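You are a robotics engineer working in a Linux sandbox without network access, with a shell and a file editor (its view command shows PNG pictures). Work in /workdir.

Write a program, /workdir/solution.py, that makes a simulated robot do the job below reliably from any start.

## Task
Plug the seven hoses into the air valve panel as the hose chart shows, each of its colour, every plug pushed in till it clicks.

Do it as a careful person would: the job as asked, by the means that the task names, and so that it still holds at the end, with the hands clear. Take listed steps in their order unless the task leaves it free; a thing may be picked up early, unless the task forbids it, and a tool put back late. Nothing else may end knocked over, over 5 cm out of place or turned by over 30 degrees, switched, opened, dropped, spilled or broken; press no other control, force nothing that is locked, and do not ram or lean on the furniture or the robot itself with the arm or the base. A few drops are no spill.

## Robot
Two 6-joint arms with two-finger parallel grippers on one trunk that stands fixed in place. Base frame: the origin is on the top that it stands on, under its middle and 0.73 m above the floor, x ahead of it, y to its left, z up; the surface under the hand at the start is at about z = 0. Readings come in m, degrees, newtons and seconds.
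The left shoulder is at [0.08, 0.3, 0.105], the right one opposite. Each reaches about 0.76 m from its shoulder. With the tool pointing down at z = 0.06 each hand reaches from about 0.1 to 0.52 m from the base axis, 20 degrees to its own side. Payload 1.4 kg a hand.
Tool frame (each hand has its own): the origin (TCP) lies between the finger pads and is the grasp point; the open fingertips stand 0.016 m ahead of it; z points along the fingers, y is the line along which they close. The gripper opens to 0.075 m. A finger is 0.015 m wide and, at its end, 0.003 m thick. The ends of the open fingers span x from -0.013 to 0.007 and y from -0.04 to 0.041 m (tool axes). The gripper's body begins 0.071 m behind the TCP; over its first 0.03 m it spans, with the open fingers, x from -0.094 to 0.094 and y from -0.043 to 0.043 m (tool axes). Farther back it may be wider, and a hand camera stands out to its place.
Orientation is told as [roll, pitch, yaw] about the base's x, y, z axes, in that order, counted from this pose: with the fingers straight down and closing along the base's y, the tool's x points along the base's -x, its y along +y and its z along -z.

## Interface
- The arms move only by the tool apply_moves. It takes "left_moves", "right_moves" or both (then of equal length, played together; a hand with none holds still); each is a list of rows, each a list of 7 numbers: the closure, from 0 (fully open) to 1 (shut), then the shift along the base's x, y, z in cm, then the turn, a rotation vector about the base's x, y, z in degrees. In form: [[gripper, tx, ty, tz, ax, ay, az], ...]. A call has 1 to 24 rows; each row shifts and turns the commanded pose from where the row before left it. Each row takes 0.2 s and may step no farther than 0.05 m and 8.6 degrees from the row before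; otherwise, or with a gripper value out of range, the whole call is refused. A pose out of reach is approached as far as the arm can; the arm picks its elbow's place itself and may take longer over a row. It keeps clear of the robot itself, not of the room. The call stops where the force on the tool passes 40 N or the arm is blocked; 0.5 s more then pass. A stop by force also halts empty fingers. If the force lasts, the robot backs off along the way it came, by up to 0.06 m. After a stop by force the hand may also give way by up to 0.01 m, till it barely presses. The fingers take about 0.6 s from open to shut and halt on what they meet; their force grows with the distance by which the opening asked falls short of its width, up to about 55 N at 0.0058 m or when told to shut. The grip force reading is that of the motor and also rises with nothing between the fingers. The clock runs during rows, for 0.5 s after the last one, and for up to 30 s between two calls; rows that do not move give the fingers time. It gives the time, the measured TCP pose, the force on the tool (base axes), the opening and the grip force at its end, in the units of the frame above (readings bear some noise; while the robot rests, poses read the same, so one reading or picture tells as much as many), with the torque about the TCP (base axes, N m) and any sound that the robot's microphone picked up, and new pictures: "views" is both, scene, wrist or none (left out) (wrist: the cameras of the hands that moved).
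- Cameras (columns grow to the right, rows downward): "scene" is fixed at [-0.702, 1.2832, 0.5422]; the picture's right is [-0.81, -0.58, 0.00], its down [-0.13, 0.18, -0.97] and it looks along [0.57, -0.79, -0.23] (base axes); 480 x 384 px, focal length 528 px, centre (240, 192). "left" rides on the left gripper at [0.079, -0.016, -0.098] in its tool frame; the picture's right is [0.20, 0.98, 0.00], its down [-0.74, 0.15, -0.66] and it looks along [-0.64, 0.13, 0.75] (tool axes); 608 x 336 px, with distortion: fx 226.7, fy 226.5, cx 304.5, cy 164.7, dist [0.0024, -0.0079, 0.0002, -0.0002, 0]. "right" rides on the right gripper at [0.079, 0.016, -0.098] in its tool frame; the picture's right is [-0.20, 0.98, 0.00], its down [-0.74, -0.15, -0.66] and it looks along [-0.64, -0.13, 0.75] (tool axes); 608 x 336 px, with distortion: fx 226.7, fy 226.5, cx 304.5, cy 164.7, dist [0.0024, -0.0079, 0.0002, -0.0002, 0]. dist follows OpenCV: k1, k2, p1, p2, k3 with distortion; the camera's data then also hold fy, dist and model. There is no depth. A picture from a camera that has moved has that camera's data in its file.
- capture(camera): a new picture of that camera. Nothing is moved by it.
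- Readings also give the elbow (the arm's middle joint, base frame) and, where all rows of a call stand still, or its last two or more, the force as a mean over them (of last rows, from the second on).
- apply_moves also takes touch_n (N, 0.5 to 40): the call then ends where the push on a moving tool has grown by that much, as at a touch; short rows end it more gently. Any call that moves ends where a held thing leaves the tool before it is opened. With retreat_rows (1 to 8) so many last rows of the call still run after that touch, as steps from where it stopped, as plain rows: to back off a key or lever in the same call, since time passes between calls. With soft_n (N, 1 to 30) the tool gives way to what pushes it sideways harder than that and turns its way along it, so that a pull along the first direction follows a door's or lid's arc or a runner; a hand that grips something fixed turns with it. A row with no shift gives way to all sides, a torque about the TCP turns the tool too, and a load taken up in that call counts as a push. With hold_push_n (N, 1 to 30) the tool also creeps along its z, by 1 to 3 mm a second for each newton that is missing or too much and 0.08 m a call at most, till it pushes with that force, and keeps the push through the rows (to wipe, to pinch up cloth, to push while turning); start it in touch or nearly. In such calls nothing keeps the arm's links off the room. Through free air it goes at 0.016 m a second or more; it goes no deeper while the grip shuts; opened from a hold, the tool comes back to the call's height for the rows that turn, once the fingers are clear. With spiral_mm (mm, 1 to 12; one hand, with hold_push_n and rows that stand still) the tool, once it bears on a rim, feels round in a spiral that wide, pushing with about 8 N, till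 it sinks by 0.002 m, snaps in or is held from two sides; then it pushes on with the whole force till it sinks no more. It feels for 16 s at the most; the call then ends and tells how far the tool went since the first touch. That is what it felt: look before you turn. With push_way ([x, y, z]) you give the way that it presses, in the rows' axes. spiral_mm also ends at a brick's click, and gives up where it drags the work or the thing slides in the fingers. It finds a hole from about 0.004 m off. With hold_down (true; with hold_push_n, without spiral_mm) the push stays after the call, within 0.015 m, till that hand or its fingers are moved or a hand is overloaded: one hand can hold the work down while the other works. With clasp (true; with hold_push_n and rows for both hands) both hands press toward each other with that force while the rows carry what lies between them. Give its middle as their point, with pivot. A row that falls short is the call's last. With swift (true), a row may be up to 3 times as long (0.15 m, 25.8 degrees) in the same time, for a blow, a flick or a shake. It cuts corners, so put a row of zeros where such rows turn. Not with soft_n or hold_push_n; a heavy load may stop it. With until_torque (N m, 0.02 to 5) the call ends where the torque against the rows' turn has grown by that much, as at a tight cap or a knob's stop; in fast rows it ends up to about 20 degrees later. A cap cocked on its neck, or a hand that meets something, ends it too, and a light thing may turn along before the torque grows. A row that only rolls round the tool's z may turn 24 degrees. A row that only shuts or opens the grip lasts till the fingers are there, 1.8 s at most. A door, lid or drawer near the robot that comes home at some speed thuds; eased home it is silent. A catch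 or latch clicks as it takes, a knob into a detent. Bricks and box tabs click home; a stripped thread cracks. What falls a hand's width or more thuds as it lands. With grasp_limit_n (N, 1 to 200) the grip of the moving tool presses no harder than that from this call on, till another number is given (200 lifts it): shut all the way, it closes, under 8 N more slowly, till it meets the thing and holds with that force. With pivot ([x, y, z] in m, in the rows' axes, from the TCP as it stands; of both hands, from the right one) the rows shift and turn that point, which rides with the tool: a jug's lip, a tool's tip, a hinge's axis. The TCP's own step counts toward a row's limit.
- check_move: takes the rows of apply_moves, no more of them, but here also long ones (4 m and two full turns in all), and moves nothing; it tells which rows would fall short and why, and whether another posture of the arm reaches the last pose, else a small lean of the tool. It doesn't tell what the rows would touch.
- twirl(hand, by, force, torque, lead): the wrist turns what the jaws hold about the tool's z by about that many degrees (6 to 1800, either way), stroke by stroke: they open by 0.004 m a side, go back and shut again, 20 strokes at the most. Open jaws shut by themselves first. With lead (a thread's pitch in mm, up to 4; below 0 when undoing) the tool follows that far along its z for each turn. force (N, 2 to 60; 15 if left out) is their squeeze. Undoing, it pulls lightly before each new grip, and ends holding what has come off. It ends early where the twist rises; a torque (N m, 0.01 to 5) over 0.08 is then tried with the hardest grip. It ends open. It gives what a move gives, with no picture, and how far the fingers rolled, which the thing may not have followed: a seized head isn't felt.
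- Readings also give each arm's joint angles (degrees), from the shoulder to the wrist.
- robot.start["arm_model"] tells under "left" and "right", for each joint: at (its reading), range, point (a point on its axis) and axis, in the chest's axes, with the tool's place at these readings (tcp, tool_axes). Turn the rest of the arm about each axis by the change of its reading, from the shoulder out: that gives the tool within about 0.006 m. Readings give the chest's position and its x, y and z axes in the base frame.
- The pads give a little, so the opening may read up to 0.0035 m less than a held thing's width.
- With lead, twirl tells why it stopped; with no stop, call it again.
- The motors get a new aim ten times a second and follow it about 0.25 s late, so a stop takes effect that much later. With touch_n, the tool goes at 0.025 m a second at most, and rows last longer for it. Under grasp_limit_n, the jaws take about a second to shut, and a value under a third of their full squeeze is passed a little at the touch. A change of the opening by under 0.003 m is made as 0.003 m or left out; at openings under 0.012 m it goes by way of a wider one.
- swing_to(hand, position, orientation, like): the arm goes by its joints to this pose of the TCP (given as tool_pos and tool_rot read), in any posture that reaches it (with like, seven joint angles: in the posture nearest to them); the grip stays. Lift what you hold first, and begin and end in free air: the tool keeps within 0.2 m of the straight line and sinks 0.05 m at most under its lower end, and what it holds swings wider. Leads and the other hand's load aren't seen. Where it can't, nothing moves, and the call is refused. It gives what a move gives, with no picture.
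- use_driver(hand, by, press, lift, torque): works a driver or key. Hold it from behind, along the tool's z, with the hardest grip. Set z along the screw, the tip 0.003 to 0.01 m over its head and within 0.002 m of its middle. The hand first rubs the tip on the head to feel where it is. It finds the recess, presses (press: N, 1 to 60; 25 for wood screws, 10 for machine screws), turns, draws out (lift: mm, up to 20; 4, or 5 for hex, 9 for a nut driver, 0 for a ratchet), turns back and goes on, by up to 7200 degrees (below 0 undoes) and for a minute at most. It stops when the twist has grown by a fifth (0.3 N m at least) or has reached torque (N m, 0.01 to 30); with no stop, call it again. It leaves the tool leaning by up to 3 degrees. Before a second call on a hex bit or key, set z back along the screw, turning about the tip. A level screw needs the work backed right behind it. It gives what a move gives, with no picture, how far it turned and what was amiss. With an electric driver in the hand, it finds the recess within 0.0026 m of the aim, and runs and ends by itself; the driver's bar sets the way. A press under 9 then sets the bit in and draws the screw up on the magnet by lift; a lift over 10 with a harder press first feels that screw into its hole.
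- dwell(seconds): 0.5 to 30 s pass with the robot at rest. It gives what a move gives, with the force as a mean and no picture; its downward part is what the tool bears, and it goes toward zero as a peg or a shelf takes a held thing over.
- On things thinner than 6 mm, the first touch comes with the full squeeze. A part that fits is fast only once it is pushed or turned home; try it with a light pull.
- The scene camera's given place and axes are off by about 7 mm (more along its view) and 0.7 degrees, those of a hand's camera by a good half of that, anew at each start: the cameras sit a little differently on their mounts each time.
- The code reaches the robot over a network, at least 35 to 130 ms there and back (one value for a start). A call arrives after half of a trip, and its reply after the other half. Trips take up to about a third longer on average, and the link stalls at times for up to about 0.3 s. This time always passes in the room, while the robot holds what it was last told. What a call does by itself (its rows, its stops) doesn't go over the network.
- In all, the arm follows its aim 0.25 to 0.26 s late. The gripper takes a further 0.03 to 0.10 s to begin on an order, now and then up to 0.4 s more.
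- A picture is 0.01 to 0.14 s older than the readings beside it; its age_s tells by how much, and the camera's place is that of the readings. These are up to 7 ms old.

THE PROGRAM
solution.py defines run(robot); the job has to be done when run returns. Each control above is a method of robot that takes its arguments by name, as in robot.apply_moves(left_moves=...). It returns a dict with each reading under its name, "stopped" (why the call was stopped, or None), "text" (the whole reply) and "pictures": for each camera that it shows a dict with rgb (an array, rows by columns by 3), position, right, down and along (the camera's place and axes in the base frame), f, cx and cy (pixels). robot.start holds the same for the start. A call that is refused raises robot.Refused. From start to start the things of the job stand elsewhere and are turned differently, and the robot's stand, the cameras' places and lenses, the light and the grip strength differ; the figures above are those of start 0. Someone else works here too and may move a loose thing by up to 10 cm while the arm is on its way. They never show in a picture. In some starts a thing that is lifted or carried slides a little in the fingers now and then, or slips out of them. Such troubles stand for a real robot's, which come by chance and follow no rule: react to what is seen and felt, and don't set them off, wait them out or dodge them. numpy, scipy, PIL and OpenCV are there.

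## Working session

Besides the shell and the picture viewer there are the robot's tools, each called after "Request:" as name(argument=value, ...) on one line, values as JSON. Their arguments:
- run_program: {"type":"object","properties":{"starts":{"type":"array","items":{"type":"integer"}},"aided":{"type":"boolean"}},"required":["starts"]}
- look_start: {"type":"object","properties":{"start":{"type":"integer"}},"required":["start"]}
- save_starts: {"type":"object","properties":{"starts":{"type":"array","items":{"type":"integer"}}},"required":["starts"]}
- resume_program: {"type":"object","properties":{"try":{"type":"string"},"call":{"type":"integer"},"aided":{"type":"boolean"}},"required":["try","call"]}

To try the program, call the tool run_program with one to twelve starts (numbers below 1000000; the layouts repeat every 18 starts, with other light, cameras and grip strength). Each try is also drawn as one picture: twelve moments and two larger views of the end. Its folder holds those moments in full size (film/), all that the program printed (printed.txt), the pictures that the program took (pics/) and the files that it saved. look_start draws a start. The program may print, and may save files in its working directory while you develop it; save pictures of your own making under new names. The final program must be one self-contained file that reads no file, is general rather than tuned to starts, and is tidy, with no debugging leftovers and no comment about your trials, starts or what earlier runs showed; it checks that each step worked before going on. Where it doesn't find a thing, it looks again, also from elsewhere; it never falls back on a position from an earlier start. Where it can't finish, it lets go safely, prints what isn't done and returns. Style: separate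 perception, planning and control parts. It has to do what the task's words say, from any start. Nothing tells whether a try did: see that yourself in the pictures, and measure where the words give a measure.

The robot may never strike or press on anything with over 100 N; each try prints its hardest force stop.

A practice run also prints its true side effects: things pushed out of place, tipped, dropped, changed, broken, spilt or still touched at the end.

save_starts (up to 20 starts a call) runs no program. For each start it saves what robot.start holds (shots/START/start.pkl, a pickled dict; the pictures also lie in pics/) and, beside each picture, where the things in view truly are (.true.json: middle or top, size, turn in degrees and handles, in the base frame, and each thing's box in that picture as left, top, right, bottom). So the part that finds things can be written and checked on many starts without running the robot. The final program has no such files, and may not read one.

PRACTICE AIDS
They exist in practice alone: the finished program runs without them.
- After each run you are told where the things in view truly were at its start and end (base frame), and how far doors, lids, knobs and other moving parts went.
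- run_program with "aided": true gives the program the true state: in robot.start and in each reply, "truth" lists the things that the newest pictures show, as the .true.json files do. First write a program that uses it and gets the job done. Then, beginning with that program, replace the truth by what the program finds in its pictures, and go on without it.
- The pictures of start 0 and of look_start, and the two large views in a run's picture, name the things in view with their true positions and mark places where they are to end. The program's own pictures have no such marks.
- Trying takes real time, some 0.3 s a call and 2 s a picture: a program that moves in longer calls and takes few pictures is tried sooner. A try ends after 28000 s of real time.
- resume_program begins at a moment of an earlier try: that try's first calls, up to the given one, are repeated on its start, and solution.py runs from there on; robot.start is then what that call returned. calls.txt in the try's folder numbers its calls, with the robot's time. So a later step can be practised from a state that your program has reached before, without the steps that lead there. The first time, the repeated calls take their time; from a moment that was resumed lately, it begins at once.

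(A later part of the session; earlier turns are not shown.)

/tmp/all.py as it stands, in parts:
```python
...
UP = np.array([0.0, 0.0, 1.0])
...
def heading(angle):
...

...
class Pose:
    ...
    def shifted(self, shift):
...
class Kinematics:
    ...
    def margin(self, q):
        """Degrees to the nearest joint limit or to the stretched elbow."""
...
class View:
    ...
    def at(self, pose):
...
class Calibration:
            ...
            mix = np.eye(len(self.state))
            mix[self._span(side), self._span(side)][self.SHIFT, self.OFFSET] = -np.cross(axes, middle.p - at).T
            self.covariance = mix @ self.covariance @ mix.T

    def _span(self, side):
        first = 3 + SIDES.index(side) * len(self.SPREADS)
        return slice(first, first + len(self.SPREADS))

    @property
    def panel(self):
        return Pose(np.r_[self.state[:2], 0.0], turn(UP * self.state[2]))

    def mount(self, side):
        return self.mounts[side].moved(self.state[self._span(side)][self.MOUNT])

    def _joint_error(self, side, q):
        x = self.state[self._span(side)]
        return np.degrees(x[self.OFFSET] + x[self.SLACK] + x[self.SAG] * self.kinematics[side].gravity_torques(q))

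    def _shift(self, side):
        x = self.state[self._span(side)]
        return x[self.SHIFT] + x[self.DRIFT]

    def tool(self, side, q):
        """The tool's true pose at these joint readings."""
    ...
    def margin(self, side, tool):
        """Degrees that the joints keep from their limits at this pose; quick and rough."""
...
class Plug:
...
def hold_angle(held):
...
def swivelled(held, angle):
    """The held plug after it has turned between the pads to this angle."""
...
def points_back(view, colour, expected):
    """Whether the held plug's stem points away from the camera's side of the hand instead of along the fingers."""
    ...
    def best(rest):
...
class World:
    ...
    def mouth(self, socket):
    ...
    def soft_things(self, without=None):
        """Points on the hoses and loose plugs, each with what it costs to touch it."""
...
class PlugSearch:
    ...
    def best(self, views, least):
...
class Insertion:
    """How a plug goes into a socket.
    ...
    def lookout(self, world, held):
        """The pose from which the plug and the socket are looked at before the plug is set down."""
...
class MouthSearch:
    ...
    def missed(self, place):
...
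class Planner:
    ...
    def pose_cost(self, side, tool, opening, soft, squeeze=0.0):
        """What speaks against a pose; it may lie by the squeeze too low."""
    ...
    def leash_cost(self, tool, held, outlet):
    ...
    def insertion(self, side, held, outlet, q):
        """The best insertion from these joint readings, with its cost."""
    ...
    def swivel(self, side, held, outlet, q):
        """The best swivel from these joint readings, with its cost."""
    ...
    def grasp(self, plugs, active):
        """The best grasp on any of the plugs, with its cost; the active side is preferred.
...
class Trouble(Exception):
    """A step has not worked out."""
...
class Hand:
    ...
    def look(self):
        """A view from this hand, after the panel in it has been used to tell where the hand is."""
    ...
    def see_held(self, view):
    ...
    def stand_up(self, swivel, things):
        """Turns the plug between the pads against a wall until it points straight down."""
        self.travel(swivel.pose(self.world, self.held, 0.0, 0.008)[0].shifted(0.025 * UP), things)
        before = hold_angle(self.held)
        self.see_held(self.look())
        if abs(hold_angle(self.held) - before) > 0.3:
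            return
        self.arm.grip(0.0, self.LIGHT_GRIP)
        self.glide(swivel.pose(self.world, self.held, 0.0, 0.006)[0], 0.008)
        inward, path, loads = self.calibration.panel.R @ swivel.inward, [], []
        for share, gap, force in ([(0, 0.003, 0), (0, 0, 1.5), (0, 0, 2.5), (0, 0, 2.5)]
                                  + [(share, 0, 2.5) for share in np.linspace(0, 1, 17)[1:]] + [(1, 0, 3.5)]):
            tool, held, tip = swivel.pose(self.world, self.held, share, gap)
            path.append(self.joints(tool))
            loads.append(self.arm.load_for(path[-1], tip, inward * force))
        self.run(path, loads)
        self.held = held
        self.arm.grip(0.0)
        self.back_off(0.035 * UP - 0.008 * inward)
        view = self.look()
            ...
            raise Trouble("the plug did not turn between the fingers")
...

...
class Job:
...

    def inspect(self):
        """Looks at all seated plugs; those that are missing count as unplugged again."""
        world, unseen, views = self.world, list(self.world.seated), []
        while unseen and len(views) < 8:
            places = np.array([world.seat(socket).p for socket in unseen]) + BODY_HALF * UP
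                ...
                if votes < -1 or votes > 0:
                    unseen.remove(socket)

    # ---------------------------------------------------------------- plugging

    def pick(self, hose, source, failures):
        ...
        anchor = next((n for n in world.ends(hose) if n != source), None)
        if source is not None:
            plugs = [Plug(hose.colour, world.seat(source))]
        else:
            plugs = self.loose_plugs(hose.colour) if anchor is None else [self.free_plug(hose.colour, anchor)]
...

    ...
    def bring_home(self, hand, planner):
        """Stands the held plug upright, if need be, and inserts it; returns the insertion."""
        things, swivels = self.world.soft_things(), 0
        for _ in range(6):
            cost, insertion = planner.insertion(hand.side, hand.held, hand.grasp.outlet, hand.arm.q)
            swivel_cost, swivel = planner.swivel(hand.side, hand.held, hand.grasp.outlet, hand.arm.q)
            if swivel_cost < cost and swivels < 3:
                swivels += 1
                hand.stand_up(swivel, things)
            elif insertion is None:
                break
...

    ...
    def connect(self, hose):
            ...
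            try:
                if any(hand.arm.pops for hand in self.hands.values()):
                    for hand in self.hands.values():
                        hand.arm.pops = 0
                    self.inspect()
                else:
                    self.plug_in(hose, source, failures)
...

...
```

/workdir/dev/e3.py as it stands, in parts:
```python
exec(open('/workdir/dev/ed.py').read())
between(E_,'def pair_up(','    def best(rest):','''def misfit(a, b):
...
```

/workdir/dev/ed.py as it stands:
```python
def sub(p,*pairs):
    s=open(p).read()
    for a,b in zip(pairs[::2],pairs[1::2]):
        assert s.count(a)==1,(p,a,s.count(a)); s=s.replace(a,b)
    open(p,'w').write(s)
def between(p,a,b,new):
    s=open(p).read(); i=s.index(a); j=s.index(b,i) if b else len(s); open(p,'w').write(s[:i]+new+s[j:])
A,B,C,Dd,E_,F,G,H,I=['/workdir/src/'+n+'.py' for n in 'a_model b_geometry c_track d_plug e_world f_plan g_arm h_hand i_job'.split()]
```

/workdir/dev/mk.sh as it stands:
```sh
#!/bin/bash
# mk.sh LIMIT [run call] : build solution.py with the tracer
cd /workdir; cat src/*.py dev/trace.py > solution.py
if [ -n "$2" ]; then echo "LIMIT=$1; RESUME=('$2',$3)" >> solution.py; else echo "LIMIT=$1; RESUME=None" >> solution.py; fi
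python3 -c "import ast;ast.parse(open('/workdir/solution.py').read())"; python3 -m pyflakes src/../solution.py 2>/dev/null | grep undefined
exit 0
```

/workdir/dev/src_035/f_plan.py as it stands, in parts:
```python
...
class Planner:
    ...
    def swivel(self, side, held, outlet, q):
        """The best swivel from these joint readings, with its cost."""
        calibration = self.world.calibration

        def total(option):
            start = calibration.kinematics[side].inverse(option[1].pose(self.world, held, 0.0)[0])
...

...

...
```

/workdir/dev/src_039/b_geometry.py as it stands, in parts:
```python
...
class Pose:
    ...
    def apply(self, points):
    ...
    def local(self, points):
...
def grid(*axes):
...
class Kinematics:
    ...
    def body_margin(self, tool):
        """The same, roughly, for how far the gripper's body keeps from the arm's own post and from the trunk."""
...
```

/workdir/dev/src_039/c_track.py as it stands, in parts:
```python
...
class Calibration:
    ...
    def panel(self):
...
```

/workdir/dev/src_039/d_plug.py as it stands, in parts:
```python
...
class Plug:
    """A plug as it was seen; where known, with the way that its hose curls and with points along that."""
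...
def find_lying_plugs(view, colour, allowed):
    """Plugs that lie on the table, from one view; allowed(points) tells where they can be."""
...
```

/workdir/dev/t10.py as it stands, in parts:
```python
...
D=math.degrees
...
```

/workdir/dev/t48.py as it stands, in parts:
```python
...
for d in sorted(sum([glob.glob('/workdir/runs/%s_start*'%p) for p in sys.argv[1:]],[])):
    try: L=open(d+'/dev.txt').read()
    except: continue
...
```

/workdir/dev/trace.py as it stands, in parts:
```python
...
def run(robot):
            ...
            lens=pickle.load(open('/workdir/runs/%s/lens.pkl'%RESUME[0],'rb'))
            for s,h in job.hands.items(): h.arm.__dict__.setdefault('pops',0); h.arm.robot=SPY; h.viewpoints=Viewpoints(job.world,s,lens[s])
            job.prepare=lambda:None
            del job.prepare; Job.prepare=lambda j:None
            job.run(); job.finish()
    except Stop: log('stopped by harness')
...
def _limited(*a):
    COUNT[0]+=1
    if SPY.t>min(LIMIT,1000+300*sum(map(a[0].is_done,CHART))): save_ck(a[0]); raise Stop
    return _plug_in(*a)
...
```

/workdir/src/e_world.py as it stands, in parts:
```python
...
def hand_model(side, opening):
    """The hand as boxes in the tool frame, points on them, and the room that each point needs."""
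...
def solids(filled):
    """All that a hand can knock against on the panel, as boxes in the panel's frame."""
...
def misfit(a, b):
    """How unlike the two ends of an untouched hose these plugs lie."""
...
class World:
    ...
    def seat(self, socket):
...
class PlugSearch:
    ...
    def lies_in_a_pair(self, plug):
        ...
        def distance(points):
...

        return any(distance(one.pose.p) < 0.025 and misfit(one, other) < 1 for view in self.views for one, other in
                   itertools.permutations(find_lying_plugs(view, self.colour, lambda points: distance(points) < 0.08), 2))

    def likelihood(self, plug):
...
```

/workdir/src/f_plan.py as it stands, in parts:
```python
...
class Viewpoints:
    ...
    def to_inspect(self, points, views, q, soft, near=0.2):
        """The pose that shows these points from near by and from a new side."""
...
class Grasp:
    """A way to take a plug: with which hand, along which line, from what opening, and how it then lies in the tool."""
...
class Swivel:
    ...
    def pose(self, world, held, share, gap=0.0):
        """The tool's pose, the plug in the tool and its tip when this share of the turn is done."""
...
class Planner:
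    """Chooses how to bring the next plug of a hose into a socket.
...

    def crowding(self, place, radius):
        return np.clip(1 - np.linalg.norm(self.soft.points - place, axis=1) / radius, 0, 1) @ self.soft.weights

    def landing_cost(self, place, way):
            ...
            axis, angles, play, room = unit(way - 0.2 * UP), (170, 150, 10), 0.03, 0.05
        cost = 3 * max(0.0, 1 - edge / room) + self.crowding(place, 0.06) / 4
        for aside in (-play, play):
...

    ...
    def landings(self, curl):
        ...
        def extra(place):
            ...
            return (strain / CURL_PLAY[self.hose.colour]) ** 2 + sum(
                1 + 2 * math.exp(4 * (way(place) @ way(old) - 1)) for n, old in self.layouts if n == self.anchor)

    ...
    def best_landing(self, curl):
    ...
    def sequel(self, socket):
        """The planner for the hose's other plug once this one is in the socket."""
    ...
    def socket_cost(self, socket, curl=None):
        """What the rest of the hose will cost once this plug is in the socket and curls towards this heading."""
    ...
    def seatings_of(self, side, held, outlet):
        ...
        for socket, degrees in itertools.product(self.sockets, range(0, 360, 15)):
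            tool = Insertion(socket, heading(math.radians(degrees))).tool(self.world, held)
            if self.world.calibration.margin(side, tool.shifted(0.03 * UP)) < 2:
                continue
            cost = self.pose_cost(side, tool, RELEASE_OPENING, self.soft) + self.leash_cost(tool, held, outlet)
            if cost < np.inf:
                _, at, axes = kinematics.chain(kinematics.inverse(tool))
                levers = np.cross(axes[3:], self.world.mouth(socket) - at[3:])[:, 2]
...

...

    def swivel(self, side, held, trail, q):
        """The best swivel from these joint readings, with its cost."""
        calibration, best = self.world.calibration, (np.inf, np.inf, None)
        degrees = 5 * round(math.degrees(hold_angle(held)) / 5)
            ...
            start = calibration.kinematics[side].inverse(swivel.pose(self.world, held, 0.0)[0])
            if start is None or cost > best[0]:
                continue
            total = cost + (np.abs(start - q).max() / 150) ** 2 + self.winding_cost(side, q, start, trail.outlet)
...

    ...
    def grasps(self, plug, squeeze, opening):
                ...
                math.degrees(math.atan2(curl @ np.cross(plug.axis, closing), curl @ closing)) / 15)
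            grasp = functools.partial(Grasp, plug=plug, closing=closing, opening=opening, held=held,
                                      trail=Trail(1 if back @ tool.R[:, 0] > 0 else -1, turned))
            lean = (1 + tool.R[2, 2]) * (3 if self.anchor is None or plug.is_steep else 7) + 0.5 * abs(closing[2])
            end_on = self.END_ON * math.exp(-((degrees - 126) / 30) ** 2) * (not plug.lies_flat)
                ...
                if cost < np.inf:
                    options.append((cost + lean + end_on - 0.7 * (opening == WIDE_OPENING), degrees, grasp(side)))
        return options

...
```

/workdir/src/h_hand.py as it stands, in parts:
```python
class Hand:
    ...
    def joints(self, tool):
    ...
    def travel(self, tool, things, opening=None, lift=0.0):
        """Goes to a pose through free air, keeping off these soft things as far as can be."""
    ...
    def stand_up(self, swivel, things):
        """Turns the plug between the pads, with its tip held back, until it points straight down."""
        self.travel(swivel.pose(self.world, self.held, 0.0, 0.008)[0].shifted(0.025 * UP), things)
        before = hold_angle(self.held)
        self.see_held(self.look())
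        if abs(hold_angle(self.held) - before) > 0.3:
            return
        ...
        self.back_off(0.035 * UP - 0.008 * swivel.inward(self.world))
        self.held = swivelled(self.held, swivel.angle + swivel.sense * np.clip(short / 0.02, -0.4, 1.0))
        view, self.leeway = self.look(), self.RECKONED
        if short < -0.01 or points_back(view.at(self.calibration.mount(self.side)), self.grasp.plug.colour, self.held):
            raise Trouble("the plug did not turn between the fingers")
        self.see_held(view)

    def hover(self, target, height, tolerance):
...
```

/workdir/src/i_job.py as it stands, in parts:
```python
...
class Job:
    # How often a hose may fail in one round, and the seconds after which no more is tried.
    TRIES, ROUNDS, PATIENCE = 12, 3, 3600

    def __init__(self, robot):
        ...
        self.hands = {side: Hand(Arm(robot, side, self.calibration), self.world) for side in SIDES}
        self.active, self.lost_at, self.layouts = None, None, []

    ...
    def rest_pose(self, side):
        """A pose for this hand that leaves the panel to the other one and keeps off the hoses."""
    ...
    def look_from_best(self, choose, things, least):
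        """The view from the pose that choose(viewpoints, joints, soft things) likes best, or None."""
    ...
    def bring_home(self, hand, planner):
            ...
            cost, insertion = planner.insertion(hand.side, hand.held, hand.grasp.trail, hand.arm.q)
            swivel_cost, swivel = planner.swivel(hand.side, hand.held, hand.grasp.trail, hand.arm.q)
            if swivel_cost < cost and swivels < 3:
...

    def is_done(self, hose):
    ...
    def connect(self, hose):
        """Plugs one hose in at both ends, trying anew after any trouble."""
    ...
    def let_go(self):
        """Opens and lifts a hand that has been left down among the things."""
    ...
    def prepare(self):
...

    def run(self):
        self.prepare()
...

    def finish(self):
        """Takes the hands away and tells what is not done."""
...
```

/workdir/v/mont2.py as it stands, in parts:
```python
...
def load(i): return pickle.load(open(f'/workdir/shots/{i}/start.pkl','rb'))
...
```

```bash
cd /workdir; cat > /tmp/e2.py <<'EOF'
exec(open('/workdir/dev/ed.py').read())
# inspection
sub(I,"self.active, self.lost_at, self.layouts = None, None, []","self.active, self.lost_at, self.layouts, self.pops_explained = None, None, [], 0",
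'''    def inspect(self):
        """Looks at all seated plugs; those that are missing count as unplugged again."""
        world, unseen, views = self.world, list(self.world.seated), []
''','''    @property
    def pops(self):
        """How often a plug has been heard to come out unasked."""
        return sum(hand.arm.pops for hand in self.hands.values())

    def inspect(self):
        """Looks at all seated plugs; those that are missing count as unplugged again."""
        world, unseen, views, pops = self.world, list(self.world.seated), [], self.pops
''',
'''                    unseen.remove(socket)
''','''                    unseen.remove(socket)
        self.pops_explained = pops
''',
'''                if any(hand.arm.pops for hand in self.hands.values()):
                    for hand in self.hands.values():
                        hand.arm.pops = 0
                    self.inspect()
''','''                if self.pops != self.pops_explained:
                    self.inspect()
''',
'''            if source is not None:
                world.seated[source] = hose
''','''            if source is not None:
                world.seated[source], self.pops_explained = hose, None
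''')
# lookout, snag, layouts, crowding
sub(F,'''            tool = Insertion(socket, heading(math.radians(degrees))).tool(self.world, held)
            if self.world.calibration.margin(side, tool.shifted(0.03 * UP)) < 2:
                continue
            cost = self.pose_cost(side, tool, RELEASE_OPENING, self.soft) + self.leash_cost(tool, held, outlet)
            if cost < np.inf:
''','''            insertion = Insertion(socket, heading(math.radians(degrees)))
            if self.world.calibration.margin(side, insertion.lookout(self.world, held)) < 2:
                continue
            tool = insertion.tool(self.world, held)
            cost = self.pose_cost(side, tool, RELEASE_OPENING, self.soft) + self.leash_cost(tool, held, outlet)
            if cost < np.inf:
                cost += self.looping_cost(tool, outlet)
''',
'''    def crowding(self, place, radius):''','''    def looping_cost(self, tool, outlet):
        """What it costs to let go of a long hose that runs back round the hand, where its loop can catch."""
        if self.anchor is None or outlet < 0 or self.length < SHORT_HOSE:
            return 0.0
        angle = abs(np.angle(complex(*(self.world.mouth(self.anchor) - tool.p)[:2]) / complex(*tool.R[:2, 0])))
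        return np.clip(4 * (angle - math.pi / 2), 0, 4)

    def crowding(self, place, radius):''',
"self.crowding(place, 0.06) / 4","self.crowding(place, 0.06 if self.length < SHORT_HOSE else 0.08) / 3.5",
"1 + 2 * math.exp(4 * (way(place)","2 + 2 * math.exp(4 * (way(place)",
'''    def swivel(self, side, held, trail, q):
        """The best swivel from these joint readings, with its cost."""
''','''    def swivel(self, side, held, trail, q, missed=()):
        """The best swivel from these joint readings, with its cost; not at the spots of those that have missed."""
''',
'''            if start is None or cost > best[0]:
''','''            if start is None or cost > best[0] or any(swivel.spot is other.spot for other in missed):
''')
sub(H,'''        """Turns the plug between the pads, with its tip held back, until it points straight down."""
''','''        """Turns the plug between the pads, with its tip held back, until it points straight down.

        Returns False if the tip has slid over the wall instead.
        """
''',
'''        if abs(hold_angle(self.held) - before) > 0.3:
            return
''','''        if abs(hold_angle(self.held) - before) > 0.3:
            return True
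''',
'''        self.held = swivelled(self.held, swivel.angle + swivel.sense * np.clip(short / 0.02, -0.4, 1.0))
        view, self.leeway = self.look(), self.RECKONED
        if short < -0.01 or points_back(view.at(self.calibration.mount(self.side)), self.grasp.plug.colour, self.held):
            raise Trouble("the plug did not turn between the fingers")
        self.see_held(view)
''','''        turned = swivelled(self.held, swivel.angle + swivel.sense * np.clip(short / 0.02, -0.4, 1.0))
        view, self.leeway = self.look(), self.RECKONED
        unturned = points_back(view.at(self.calibration.mount(self.side)), self.grasp.plug.colour, turned)
        if not (unturned and before > 2.6 and short < 0):
            self.held = turned
            if unturned or short < -0.01:
                raise Trouble("the plug did not turn between the fingers")
        self.see_held(view)
        return not unturned
''')
sub(I,'''        things, swivels = self.world.soft_things(), 0
''','''        things, swivels, missed = self.world.soft_things(), 0, []
''',
"planner.swivel(hand.side, hand.held, hand.grasp.trail, hand.arm.q)","planner.swivel(hand.side, hand.held, hand.grasp.trail, hand.arm.q, missed)",
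'''            if swivel_cost < cost and swivels < 3:
                swivels += 1
                hand.stand_up(swivel, things)
''','''            if swivel_cost < cost and swivels + len(missed) < 3:
                swivels += 1
                if not hand.stand_up(swivel, things):
                    missed.append(swivel)
''')
EOF
python3 /tmp/e2.py; cat src/*.py > /tmp/all.py; python3 dev/undef.py; awk 'length>120{print FILENAME": "FNR": "$0}' src/*.py; cat dev/t43.py; ls dev
```

```text
unused globals ['run']
unused methods []
long lines 9 lines 2839
src/e_world.py: 17:     points = np.vstack([grid(*[np.linspace(low, high, 2 + int((high - low) / 0.016)) for low, high in box.reshape(3, 2)])
src/e_world.py: 154:         points, boxes = self.calibration.panel.local(tool.apply(hand_model(side, opening)[1])), solids(tuple(self.seated))
src/e_world.py: 225:                    itertools.permutations(find_lying_plugs(view, self.colour, lambda points: distance(points) < 0.08), 2))
src/e_world.py: 259:         self.places = hints[np.argsort(np.linalg.norm(hints - self.likely, axis=1))[:12]] if len(hints) else np.array(around)
src/f_plan.py: 74:                                                 np.arange(0.15, 0.5, 0.055), (0.11, 0.15, 0.21), np.radians((-90, -45, 0, 45, 90)), (0.0, 0.45)):
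src/f_plan.py: 242:         margin = min(self.world.calibration.margin(side, tool), self.world.calibration.kinematics[side].body_margin(tool))
src/f_plan.py: 360:             return self.sequel(socket).best_landing(curl) + (0 if socket in self.hose.sockets else OUTER_SOCKETS[socket])
src/f_plan.py: 412:             insertion = Insertion(socket, heading(math.radians(degrees)), None if curl is None else (degrees - curl) % 360)
src/i_job.py: 138:             view = self.look_from_best(lambda poses, q, soft: poses.to_inspect(places, search.views, q, soft), things, 0.0)
# plan the first plugs on real first checkpoints: t43.py COLOURS RUN...
__name__='<run_path>'; import sys; ARGS=sys.argv[1:]; sys.argv=['x','v']; exec(open('/workdir/dev/t10.py').read())
for d in ARGS[1:]:
    cks=sorted(glob.glob('/workdir/runs/%s/ck_*.pkl'%d.replace(':','_start')),key=lambda f:int(f.split('ck_')[1][:-4]))
    w=pickle.load(open(cks[0],'rb')).world; w.dot=pickle.load(open(cks[-1],'rb')).world.dot
    print('==',d,int(d.split(':')[1])%18,w.calibration.panel.p[:2],flush=True)
    for hose in CHART[:4]:
        if hose.colour[0] in ARGS[0] and w.loose(hose.colour): step(w,hose,w.loose(hose.colour),None,'1')
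        for n in w.ends(hose): del w.seated[n]
        for n in hose.sockets: w.seated[n]=hose
        sys.stdout.flush()
att.py
ba.py
ba2.py
ba3.py
ba4.py
base.py
blk.py
cals.pkl
cam.py
e1.py
e2.py
e3.py
e_drag.py
e_fric.py
e_lean.py
e_nudge.py
e_spiral.py
ed.py
err1.py
f.sh
fing.py
first.pkl
fr.py
harness.py
heldset.pkl
kin.py
lg.sh
lib.py
map.py
meta.pkl
mk.sh
plugs.pkl
s2.sh
scans
selfcol.py
sh.sh
src_030
src_031
src_033
src_035
src_036
src_037
src_038
src_039
st1.py
st2.py
st3.py
st4.py
st5.py
t1.py
t10.py
t11.py
t12.py
t13.py
t14.py
t15.py
t16.py
t17.py
t18.py
t19.py
t2.py
t20.py
t21.py
t22.py
t23.py
t24.py
t25.py
t26.py
t27.py
t28.py
t29.py
t3.py
t30.py
t31.py
t32.py
t33.py
t34.py
t35.py
t36.py
t37.py
t38.py
t39.py
t4.py
t40.py
t41.py
t42.py
t43.py
t44.py
t45.py
t46.py
t47.py
t48.py
t49.py
t5.py
t6.py
t7.py
t8.py
t9.py
tab.py
tab0.pkl
tab1.pkl
trace.py
traced.pkl
undef.py
x1.py
x10.py
x11.py
x12.py
x13.py
x2.py
x3.py
x4.py
x5.py
x6.py
x7.py
x8.py
x9.py
xlib.py
```

```bash
cd /workdir; cat > /tmp/e3.py <<'EOF'
exec(open('/workdir/dev/ed.py').read())
sub(E_,'''    points = np.vstack([grid(*[np.linspace(low, high, 2 + int((high - low) / 0.016)) for low, high in box.reshape(3, 2)])
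                        for box in boxes])
''','''    points = np.vstack([grid(*[np.linspace(low, high, 2 + int((high - low) / 0.016)) for low, high in box])
                        for box in boxes.reshape(-1, 3, 2)])
''',
'''        points, boxes = self.calibration.panel.local(tool.apply(hand_model(side, opening)[1])), solids(tuple(self.seated))
''','''        points = self.calibration.panel.local(tool.apply(hand_model(side, opening)[1]))
        boxes = solids(tuple(self.seated))
''',
'''        return any(distance(one.pose.p) < 0.025 and misfit(one, other) < 1 for view in self.views for one, other in
                   itertools.permutations(find_lying_plugs(view, self.colour, lambda points: distance(points) < 0.08), 2))
''','''        found = (find_lying_plugs(view, self.colour, lambda points: distance(points) < 0.08) for view in self.views)
        return any(distance(one.pose.p) < 0.025 and misfit(one, other) < 1
                   for plugs in found for one, other in itertools.permutations(plugs, 2))
''',
'''        self.places = hints[np.argsort(np.linalg.norm(hints - self.likely, axis=1))[:12]] if len(hints) else np.array(around)
''','''        self.places = np.array(sorted(hints, key=lambda hint: np.linalg.norm(hint - self.likely))[:12] or around)
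''')
sub(F,'''                                                np.arange(0.15, 0.5, 0.055), (0.11, 0.15, 0.21), np.radians((-90, -45, 0, 45, 90)), (0.0, 0.45)):
''','''                                                np.arange(0.15, 0.5, 0.055), (0.11, 0.15, 0.21),
                                                np.radians((-90, -45, 0, 45, 90)), (0.0, 0.45)):
''',
'''        margin = min(self.world.calibration.margin(side, tool), self.world.calibration.kinematics[side].body_margin(tool))
''','''        calibration = self.world.calibration
        margin = min(calibration.margin(side, tool), calibration.kinematics[side].body_margin(tool))
''',
'''            return self.sequel(socket).best_landing(curl) + (0 if socket in self.hose.sockets else OUTER_SOCKETS[socket])
''','''            waiting = 0 if socket in self.hose.sockets else OUTER_SOCKETS[socket]
            return self.sequel(socket).best_landing(curl) + waiting
''',
'''            insertion = Insertion(socket, heading(math.radians(degrees)), None if curl is None else (degrees - curl) % 360)
            yield cost + self.socket_cost(socket, insertion.curl), insertion
''','''            towards = None if curl is None else (degrees - curl) % 360
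            yield cost + self.socket_cost(socket, towards), Insertion(socket, heading(math.radians(degrees)), towards)
''')
sub(I,'''            view = self.look_from_best(lambda poses, q, soft: poses.to_inspect(places, search.views, q, soft), things, 0.0)
''','''            view = self.look_from_best(lambda poses, q, soft: poses.to_inspect(places, search.views, q, soft),
                                       things, 0.0)
''',"TRIES, ROUNDS, PATIENCE = 12, 3, 3600","TRIES, ROUNDS, PATIENCE = 12, 4, 3600")
between(I,"    def run(self):",None,'''    def clear_hands(self):
        self.let_go()
        for side, hand in self.hands.items():
            for _ in range(2):
                with contextlib.suppress(Trouble):
                    hand.travel(self.rest_pose(side), self.world.soft_things())
                    break
        self.active = None

    def run(self):
        self.prepare()
        for _ in range(self.ROUNDS):
            given_up = []
            while left := [hose for hose in CHART if not self.is_done(hose) and hose not in given_up]:
                self.connect(left[0])
                if not self.is_done(left[0]):
                    given_up.append(left[0])
            with contextlib.suppress(Trouble):
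                self.inspect()
            self.clear_hands()
            if all(map(self.is_done, CHART)) and self.pops == self.pops_explained:
                return

    def report(self):
        for hose in CHART:
            if not self.is_done(hose):
                print(f"Not done: the {hose.colour} hose from socket {hose.sockets[0]} to {hose.sockets[1]}.")
        if all(map(self.is_done, CHART)):
            print("All seven hoses are plugged in.")


def run(robot):
    job = Job(robot)
    try:
        job.run()
    except Trouble as trouble:
        print(f"Stopped: {trouble}.")
        job.clear_hands()
    job.report()
''')
sub('/workdir/dev/trace.py',"job.run(); job.finish()","job.run(); job.report()",
"for s,h in job.hands.items(): h.arm.__dict__.setdefault('pops',0);","job.__dict__.setdefault('pops_explained',0)\n            for s,h in job.hands.items(): h.arm.__dict__.setdefault('pops',0);",
"1000+300*sum(","1200+300*sum(")
EOF
python3 /tmp/e3.py; python3 dev/undef.py; grep -n "def plug_hints" -A22 src/d_plug.py; time python3 dev/t43.py ry 039:93 039:90
```

```text
unused globals ['run']
unused methods []
long lines 0 lines 2849
230:def plug_hints(views, colour, allowed, middle, radius):
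231-    """Places on the table that have the colour and thickness of a plug in at least half of the views of them."""
232-    offsets = np.arange(-radius, radius, 0.004)
233-    places = grid(middle[0] + offsets, middle[1] + offsets, [0.01])
234-    shown = np.array([view.of(colour).shows(places) for view in views])
235-    thick = (shown & [plug_coloured(view, colour, places) for view in views]).sum(0)
236-    places = places[(thick > 0) & (2 * thick >= shown.sum(0))]
237-    return places[allowed(places)]
238-
239-
240-def refind_plug(view, plug):
241-    """The plug near where it was and at about the same height, from one view; or None."""
242-    view, offsets = view.of(plug.colour), np.arange(-0.026, 0.027, 0.002)
243-    normal = UP if plug.lies_flat else (view.pose.p - plug.pose.p) * (1, 1, 11)
244-    centres = plug_pose(plug.pose.p, normal).apply(grid(offsets, offsets, [0.0]))
245-    centres = centres[view.shows(centres)]
246-    centres = centres[plug_coloured(view, plug.colour, centres)]
247-    level = np.sqrt(1 - (UP @ plug_pose(plug.pose.p, plug.axis).R) ** 2 + 1e-9)
248-    spread = np.r_[(0.0005 if plug.lies_flat else 0.001) + 0.003 * level, 0.15, 0.02 if plug.lies_flat else 0.1, 0.4]
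249-    tips = grid(*[(-0.25, 0.0, 0.25)] * 2, [0.0]) * (not plug.lies_flat)
250-    turned = np.vstack([tips + turn(UP * yaw) @ plug.axis for yaw in (-0.4, -0.2, 0.0, 0.2, 0.4)])
251-    for axes, least in [(plug.axis[None], 0.8)] * (not plug.lies_flat) + [(np.unique(unit(turned), axis=0), 0.0)]:
252-        found = [other for other in pick_plugs([view], plug.colour, centres, axes, spread) if other.score > least]
== 039:93 3 [0.37 0.02]
    1 r 8.7 l phi 0 lean 5  | W[ 18 162  12] 25>90 | ins 5 7.0 curl 0 land 75  18s
    1 r 5.0 l phi 170 lean 11  | W[ 82 144  12] 25>80 | ins 13 2.2 curl 75 land 90  3s
    1 y 4.5 l phi 170 lean 11  | W[ -5 162  12] 25>80 | ins 5 2.1 curl 105 land 90  6s
    1 y 6.5 r phi 170 lean 11  | W[  18 -162   12] 25>80 | ins 7 3.4 curl 300 land 285  5s
== 039:90 0 [ 0.37 -0.08]
    1 r 10.1 l phi 170 lean 10  | W[ 18 162  12] 25>80 | ins 5 6.5 curl 165 land 150  17s
    1 r 6.6 l phi 170 lean 10  | W[ 18 162  12] 25>70 | ins 13 3.1 curl 90 land 90  3s
    1 y 5.6 l phi 170 lean 12  | W[ -5 162  12] 25>80 | ins 5 3.0 curl 150 land 150  6s
    1 y 8.9 r phi 0 lean 1  | W[  18 -162   12] 25>80 | ins 7 5.2 curl 0 land 300  6s
real	1m4.921s
user	1m4.576s
sys	0m0.097s
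```

```bash
cd /workdir; python3 - <<'EOF'
exec(open('/workdir/dev/ed.py').read())
sub(I,"                    break\n        self.active = None\n","                    break\n")
EOF
cat > dev/t50.py <<'EOF'
# unplug plans at all checkpoints with a source
__name__='<run_path>'; import sys,re; ARGS=sys.argv[1:]; sys.argv=['x','v']; exec(open('/workdir/dev/t10.py').read())
for d in sorted(glob.glob('/workdir/runs/039_start*')):
    seen=set()
    for m in re.finditer(r"\[(\d+)\] plug_in ==== \(Hose\(colour='(\w+)', sockets=\((\d+), (\d+)\)\), (\d+).*\n(?:.*\n)?.*unplug (\w+ from.*)",open(d+'/dev.txt').read()):
        if (m[3],m[5]) in seen: continue
        seen.add((m[3],m[5]))
        w=pickle.load(open(d+'/ck_%s.pkl'%m[1],'rb')).world; src=int(m[5]); hose=w.seated.pop(src); curl=w.curls.get(src)
        pl=Plug(hose.colour,w.seat(src),curl=None if curl is None else heading(math.radians(curl)))
        P=Planner(w,hose,0); cost,g=P.grasp([pl],None,True)
        q=w.calibration.joints(g.side,g.tool.shifted(0.04*UP)); c,i=P.insertion(g.side,g.held,g.trail,q); T=i and i.tool(w,g.held)
        h=lambda T:D(math.atan2(-T.R[0,1],T.R[1,1]))
        print(d[-3:],hose.sockets,'was',re.sub(r'p\[.*?\]|tool \[.*?\]|along \S+','',m[6]),'| now %.1f'%cost,g.side,'phi %.0f h %.0f ol %d'%(D(hold_angle(g.held)),h(g.tool),g.trail.outlet),'ins',i and (i.socket,round(h(T)),round(c,1)),flush=True)
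EOF
time python3 dev/t50.py
```

```text
100 (12, 14) was right from 5 |  phi 70  |  h 60 lean 20 | now 5.7 right phi 70 h 90 ol -1 ins (5, 120, np.float64(4.9))
100 (12, 14) was right from 13 |  phi 70  |  h 0 lean 20 | now 1.7 right phi 70 h 90 ol 1 ins (12, 105, np.float64(0.5))
100 (3, 6) was right from 6 |  phi 70  |  h 40 lean 20 | now 12.6 right phi 80 h -60 ol -1 ins (6, -60, np.float64(11.4))
101 (12, 14) was right from 5 |  phi 70  |  h 90 lean 20 | now 1.7 right phi 70 h 90 ol 1 ins (14, 90, np.float64(0.1))
101 (1, 4) was right from 1 |  phi 80  |  h 90 lean 10 | now 3.1 right phi 80 h 100 ol -1 ins (1, 105, np.float64(2.0))
103 (12, 14) was left from 5 |  phi 70  |  h -80 lean 20 | now 1.7 left phi 70 h 100 ol 1 ins (14, 75, np.float64(0.1))
103 (7, 8) was right from 7 |  phi 70  |  h 90 lean 20 | now 5.0 left phi 70 h 50 ol -1 ins (7, 30, np.float64(4.2))
103 (1, 4) was left from 3 |  phi 80  |  h -100 lean 10 | now 2.1 left phi 80 h -90 ol 1 ins (4, -15, np.float64(0.5))
105 (12, 14) was left from 5 |  phi 70  |  h -90 lean 20 | now 1.7 left phi 70 h -90 ol -1 ins (14, -90, np.float64(0.1))
105 (11, 13) was left from 13 |  phi 80  |  h -40 lean 10 | now 2.9 left phi 70 h 10 ol -1 ins (13, 45, np.float64(2.2))
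105 (12, 14) was left from 12 |  phi 80  |  h -50 lean 10 | now 9.1 left phi 80 h -50 ol -1 ins (5, 60, np.float64(6.2))
106 (12, 14) was left from 13 |  phi 70  |  h 100 lean 20 | now 1.7 left phi 70 h 40 ol -1 ins (12, 60, np.float64(0.1))
106 (2, 9) was left from 2 |  phi 80  |  h -90 lean 10 | now 15.9 left phi 70 h 70 ol -1 ins (2, 75, np.float64(15.1))
106 (3, 6) was left from 3 |  phi 80  |  h -90 lean 10 | now 4.1 left phi 80 h -90 ol -1 ins (3, -90, np.float64(2.9))
t90 (12, 14) was right from 5 |  phi 70  |  h 100 lean 20 | now 1.7 right phi 70 h 50 ol -1 ins (14, -30, np.float64(0.2))
t90 (7, 8) was right from 7 |  phi 70  |  h 90 lean 20 | now 3.7 right phi 70 h 50 ol -1 ins (7, -45, np.float64(3.0))
t91 (12, 14) was left from 5 |  phi 70  |  h -90 lean 20 | now 1.8 left phi 70 h -90 ol -1 ins (14, -75, np.float64(0.3))
t91 (1, 4) was left from 4 |  phi 70  |  h 10 lean 20 | now 4.2 left phi 70 h -110 ol -1 ins (4, 45, np.float64(2.9))
t91 (7, 8) was right from 7 |  phi 70  |  h -20 lean 20 | now 4.6 right phi 70 h -30 ol -1 ins (7, -45, np.float64(3.8))
t93 (12, 14) was left from 5 |  phi 70  |  h -90 lean 20 | now 1.8 left phi 70 h -90 ol -1 ins (14, -75, np.float64(0.3))
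t93 (7, 8) was right from 7 |  phi 80  |  h 50 lean 10 | now 4.2 right phi 70 h 60 ol -1 ins (7, 105, np.float64(3.4))
t94 (12, 14) was left from 5 |  phi 70  |  h -90 lean 20 | now 1.9 left phi 70 h -90 ol -1 ins (14, -75, np.float64(0.3))
t95 (12, 14) was left from 5 |  phi 70  |  h -90 lean 20 | now 1.7 left phi 70 h -90 ol -1 ins (14, -105, np.float64(0.1))
t95 (12, 14) was left from 12 |  phi 70  |  h -90 lean 20 | now 8.2 left phi 70 h -90 ol -1 ins (5, -90, np.float64(5.1))
t97 (12, 14) was left from 13 |  phi 70  |  h 40 lean 20 | now 1.6 left phi 70 h 20 ol -1 ins (14, 0, np.float64(0.3))
t99 (12, 14) was right from 5 |  phi 70  |  h 70 lean 20 | now 1.7 right phi 70 h 70 ol 1 ins (14, 90, np.float64(0.2))
real	0m52.685s
user	0m52.486s
sys	0m0.094s
```

```bash
cd /workdir; python3 - <<'EOF'
exec(open('/workdir/dev/ed.py').read())
sub(F,'''            grasp = functools.partial(Grasp, plug=plug, closing=closing, opening=opening, held=held,
                                      trail=Trail(1 if back @ tool.R[:, 0] > 0 else -1, turned))
''','''            trail = Trail(1 if back @ tool.R[:, 0] > 0 else -1, turned)
            manner = {WIDE_OPENING: -0.7, SOCKET_OPENING: 0.6 * (trail.outlet < 0)}.get(opening, 0.0)
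''',
'''                    options.append((cost + lean + end_on - 0.7 * (opening == WIDE_OPENING), degrees, grasp(side)))
''','''                    grasp = Grasp(side, plug, closing, opening, held, trail)
                    options.append((cost + lean + end_on + manner, degrees, grasp))
''')
EOF
python3 dev/t50.py | cut -c1-20,60-140 | tail -14; python3 dev/undef.py; cp -r src dev/src_044; dev/mk.sh 2000
```

```text
106 (2, 9) was left w 16.5 left phi 70 h 70 ol -1 ins (2, 75, np.float64(15.1))
106 (3, 6) was left w 4.7 left phi 80 h -90 ol -1 ins (3, -90, np.float64(2.9))
t90 (12, 14) was rig now 1.7 right phi 70 h 100 ol 1 ins (14, 90, np.float64(0.1))
t90 (7, 8) was rightw 4.3 right phi 70 h 50 ol -1 ins (7, -45, np.float64(3.0))
t91 (12, 14) was lefnow 1.8 left phi 70 h 60 ol 1 ins (14, 15, np.float64(0.2))
t91 (1, 4) was left  4.8 left phi 70 h -110 ol -1 ins (4, 45, np.float64(2.9))
t91 (7, 8) was rightow 5.2 right phi 70 h -30 ol -1 ins (7, -45, np.float64(3.8))
t93 (12, 14) was lefnow 1.9 left phi 70 h 60 ol 1 ins (14, 15, np.float64(0.2))
t93 (7, 8) was rightw 4.8 right phi 70 h 60 ol -1 ins (7, 105, np.float64(3.4))
t94 (12, 14) was lefnow 2.0 left phi 70 h 60 ol 1 ins (14, 15, np.float64(0.3))
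t95 (12, 14) was lefnow 1.7 left phi 70 h 80 ol 1 ins (14, 60, np.float64(0.1))
t95 (12, 14) was lef now 8.8 left phi 70 h -90 ol -1 ins (5, -90, np.float64(5.1))
t97 (12, 14) was lefnow 1.6 left phi 70 h 40 ol 1 ins (14, 15, np.float64(0.2))
t99 (12, 14) was rignow 1.7 right phi 70 h 70 ol 1 ins (14, 90, np.float64(0.2))
unused globals ['run']
unused methods []
long lines 0 lines 2849
```

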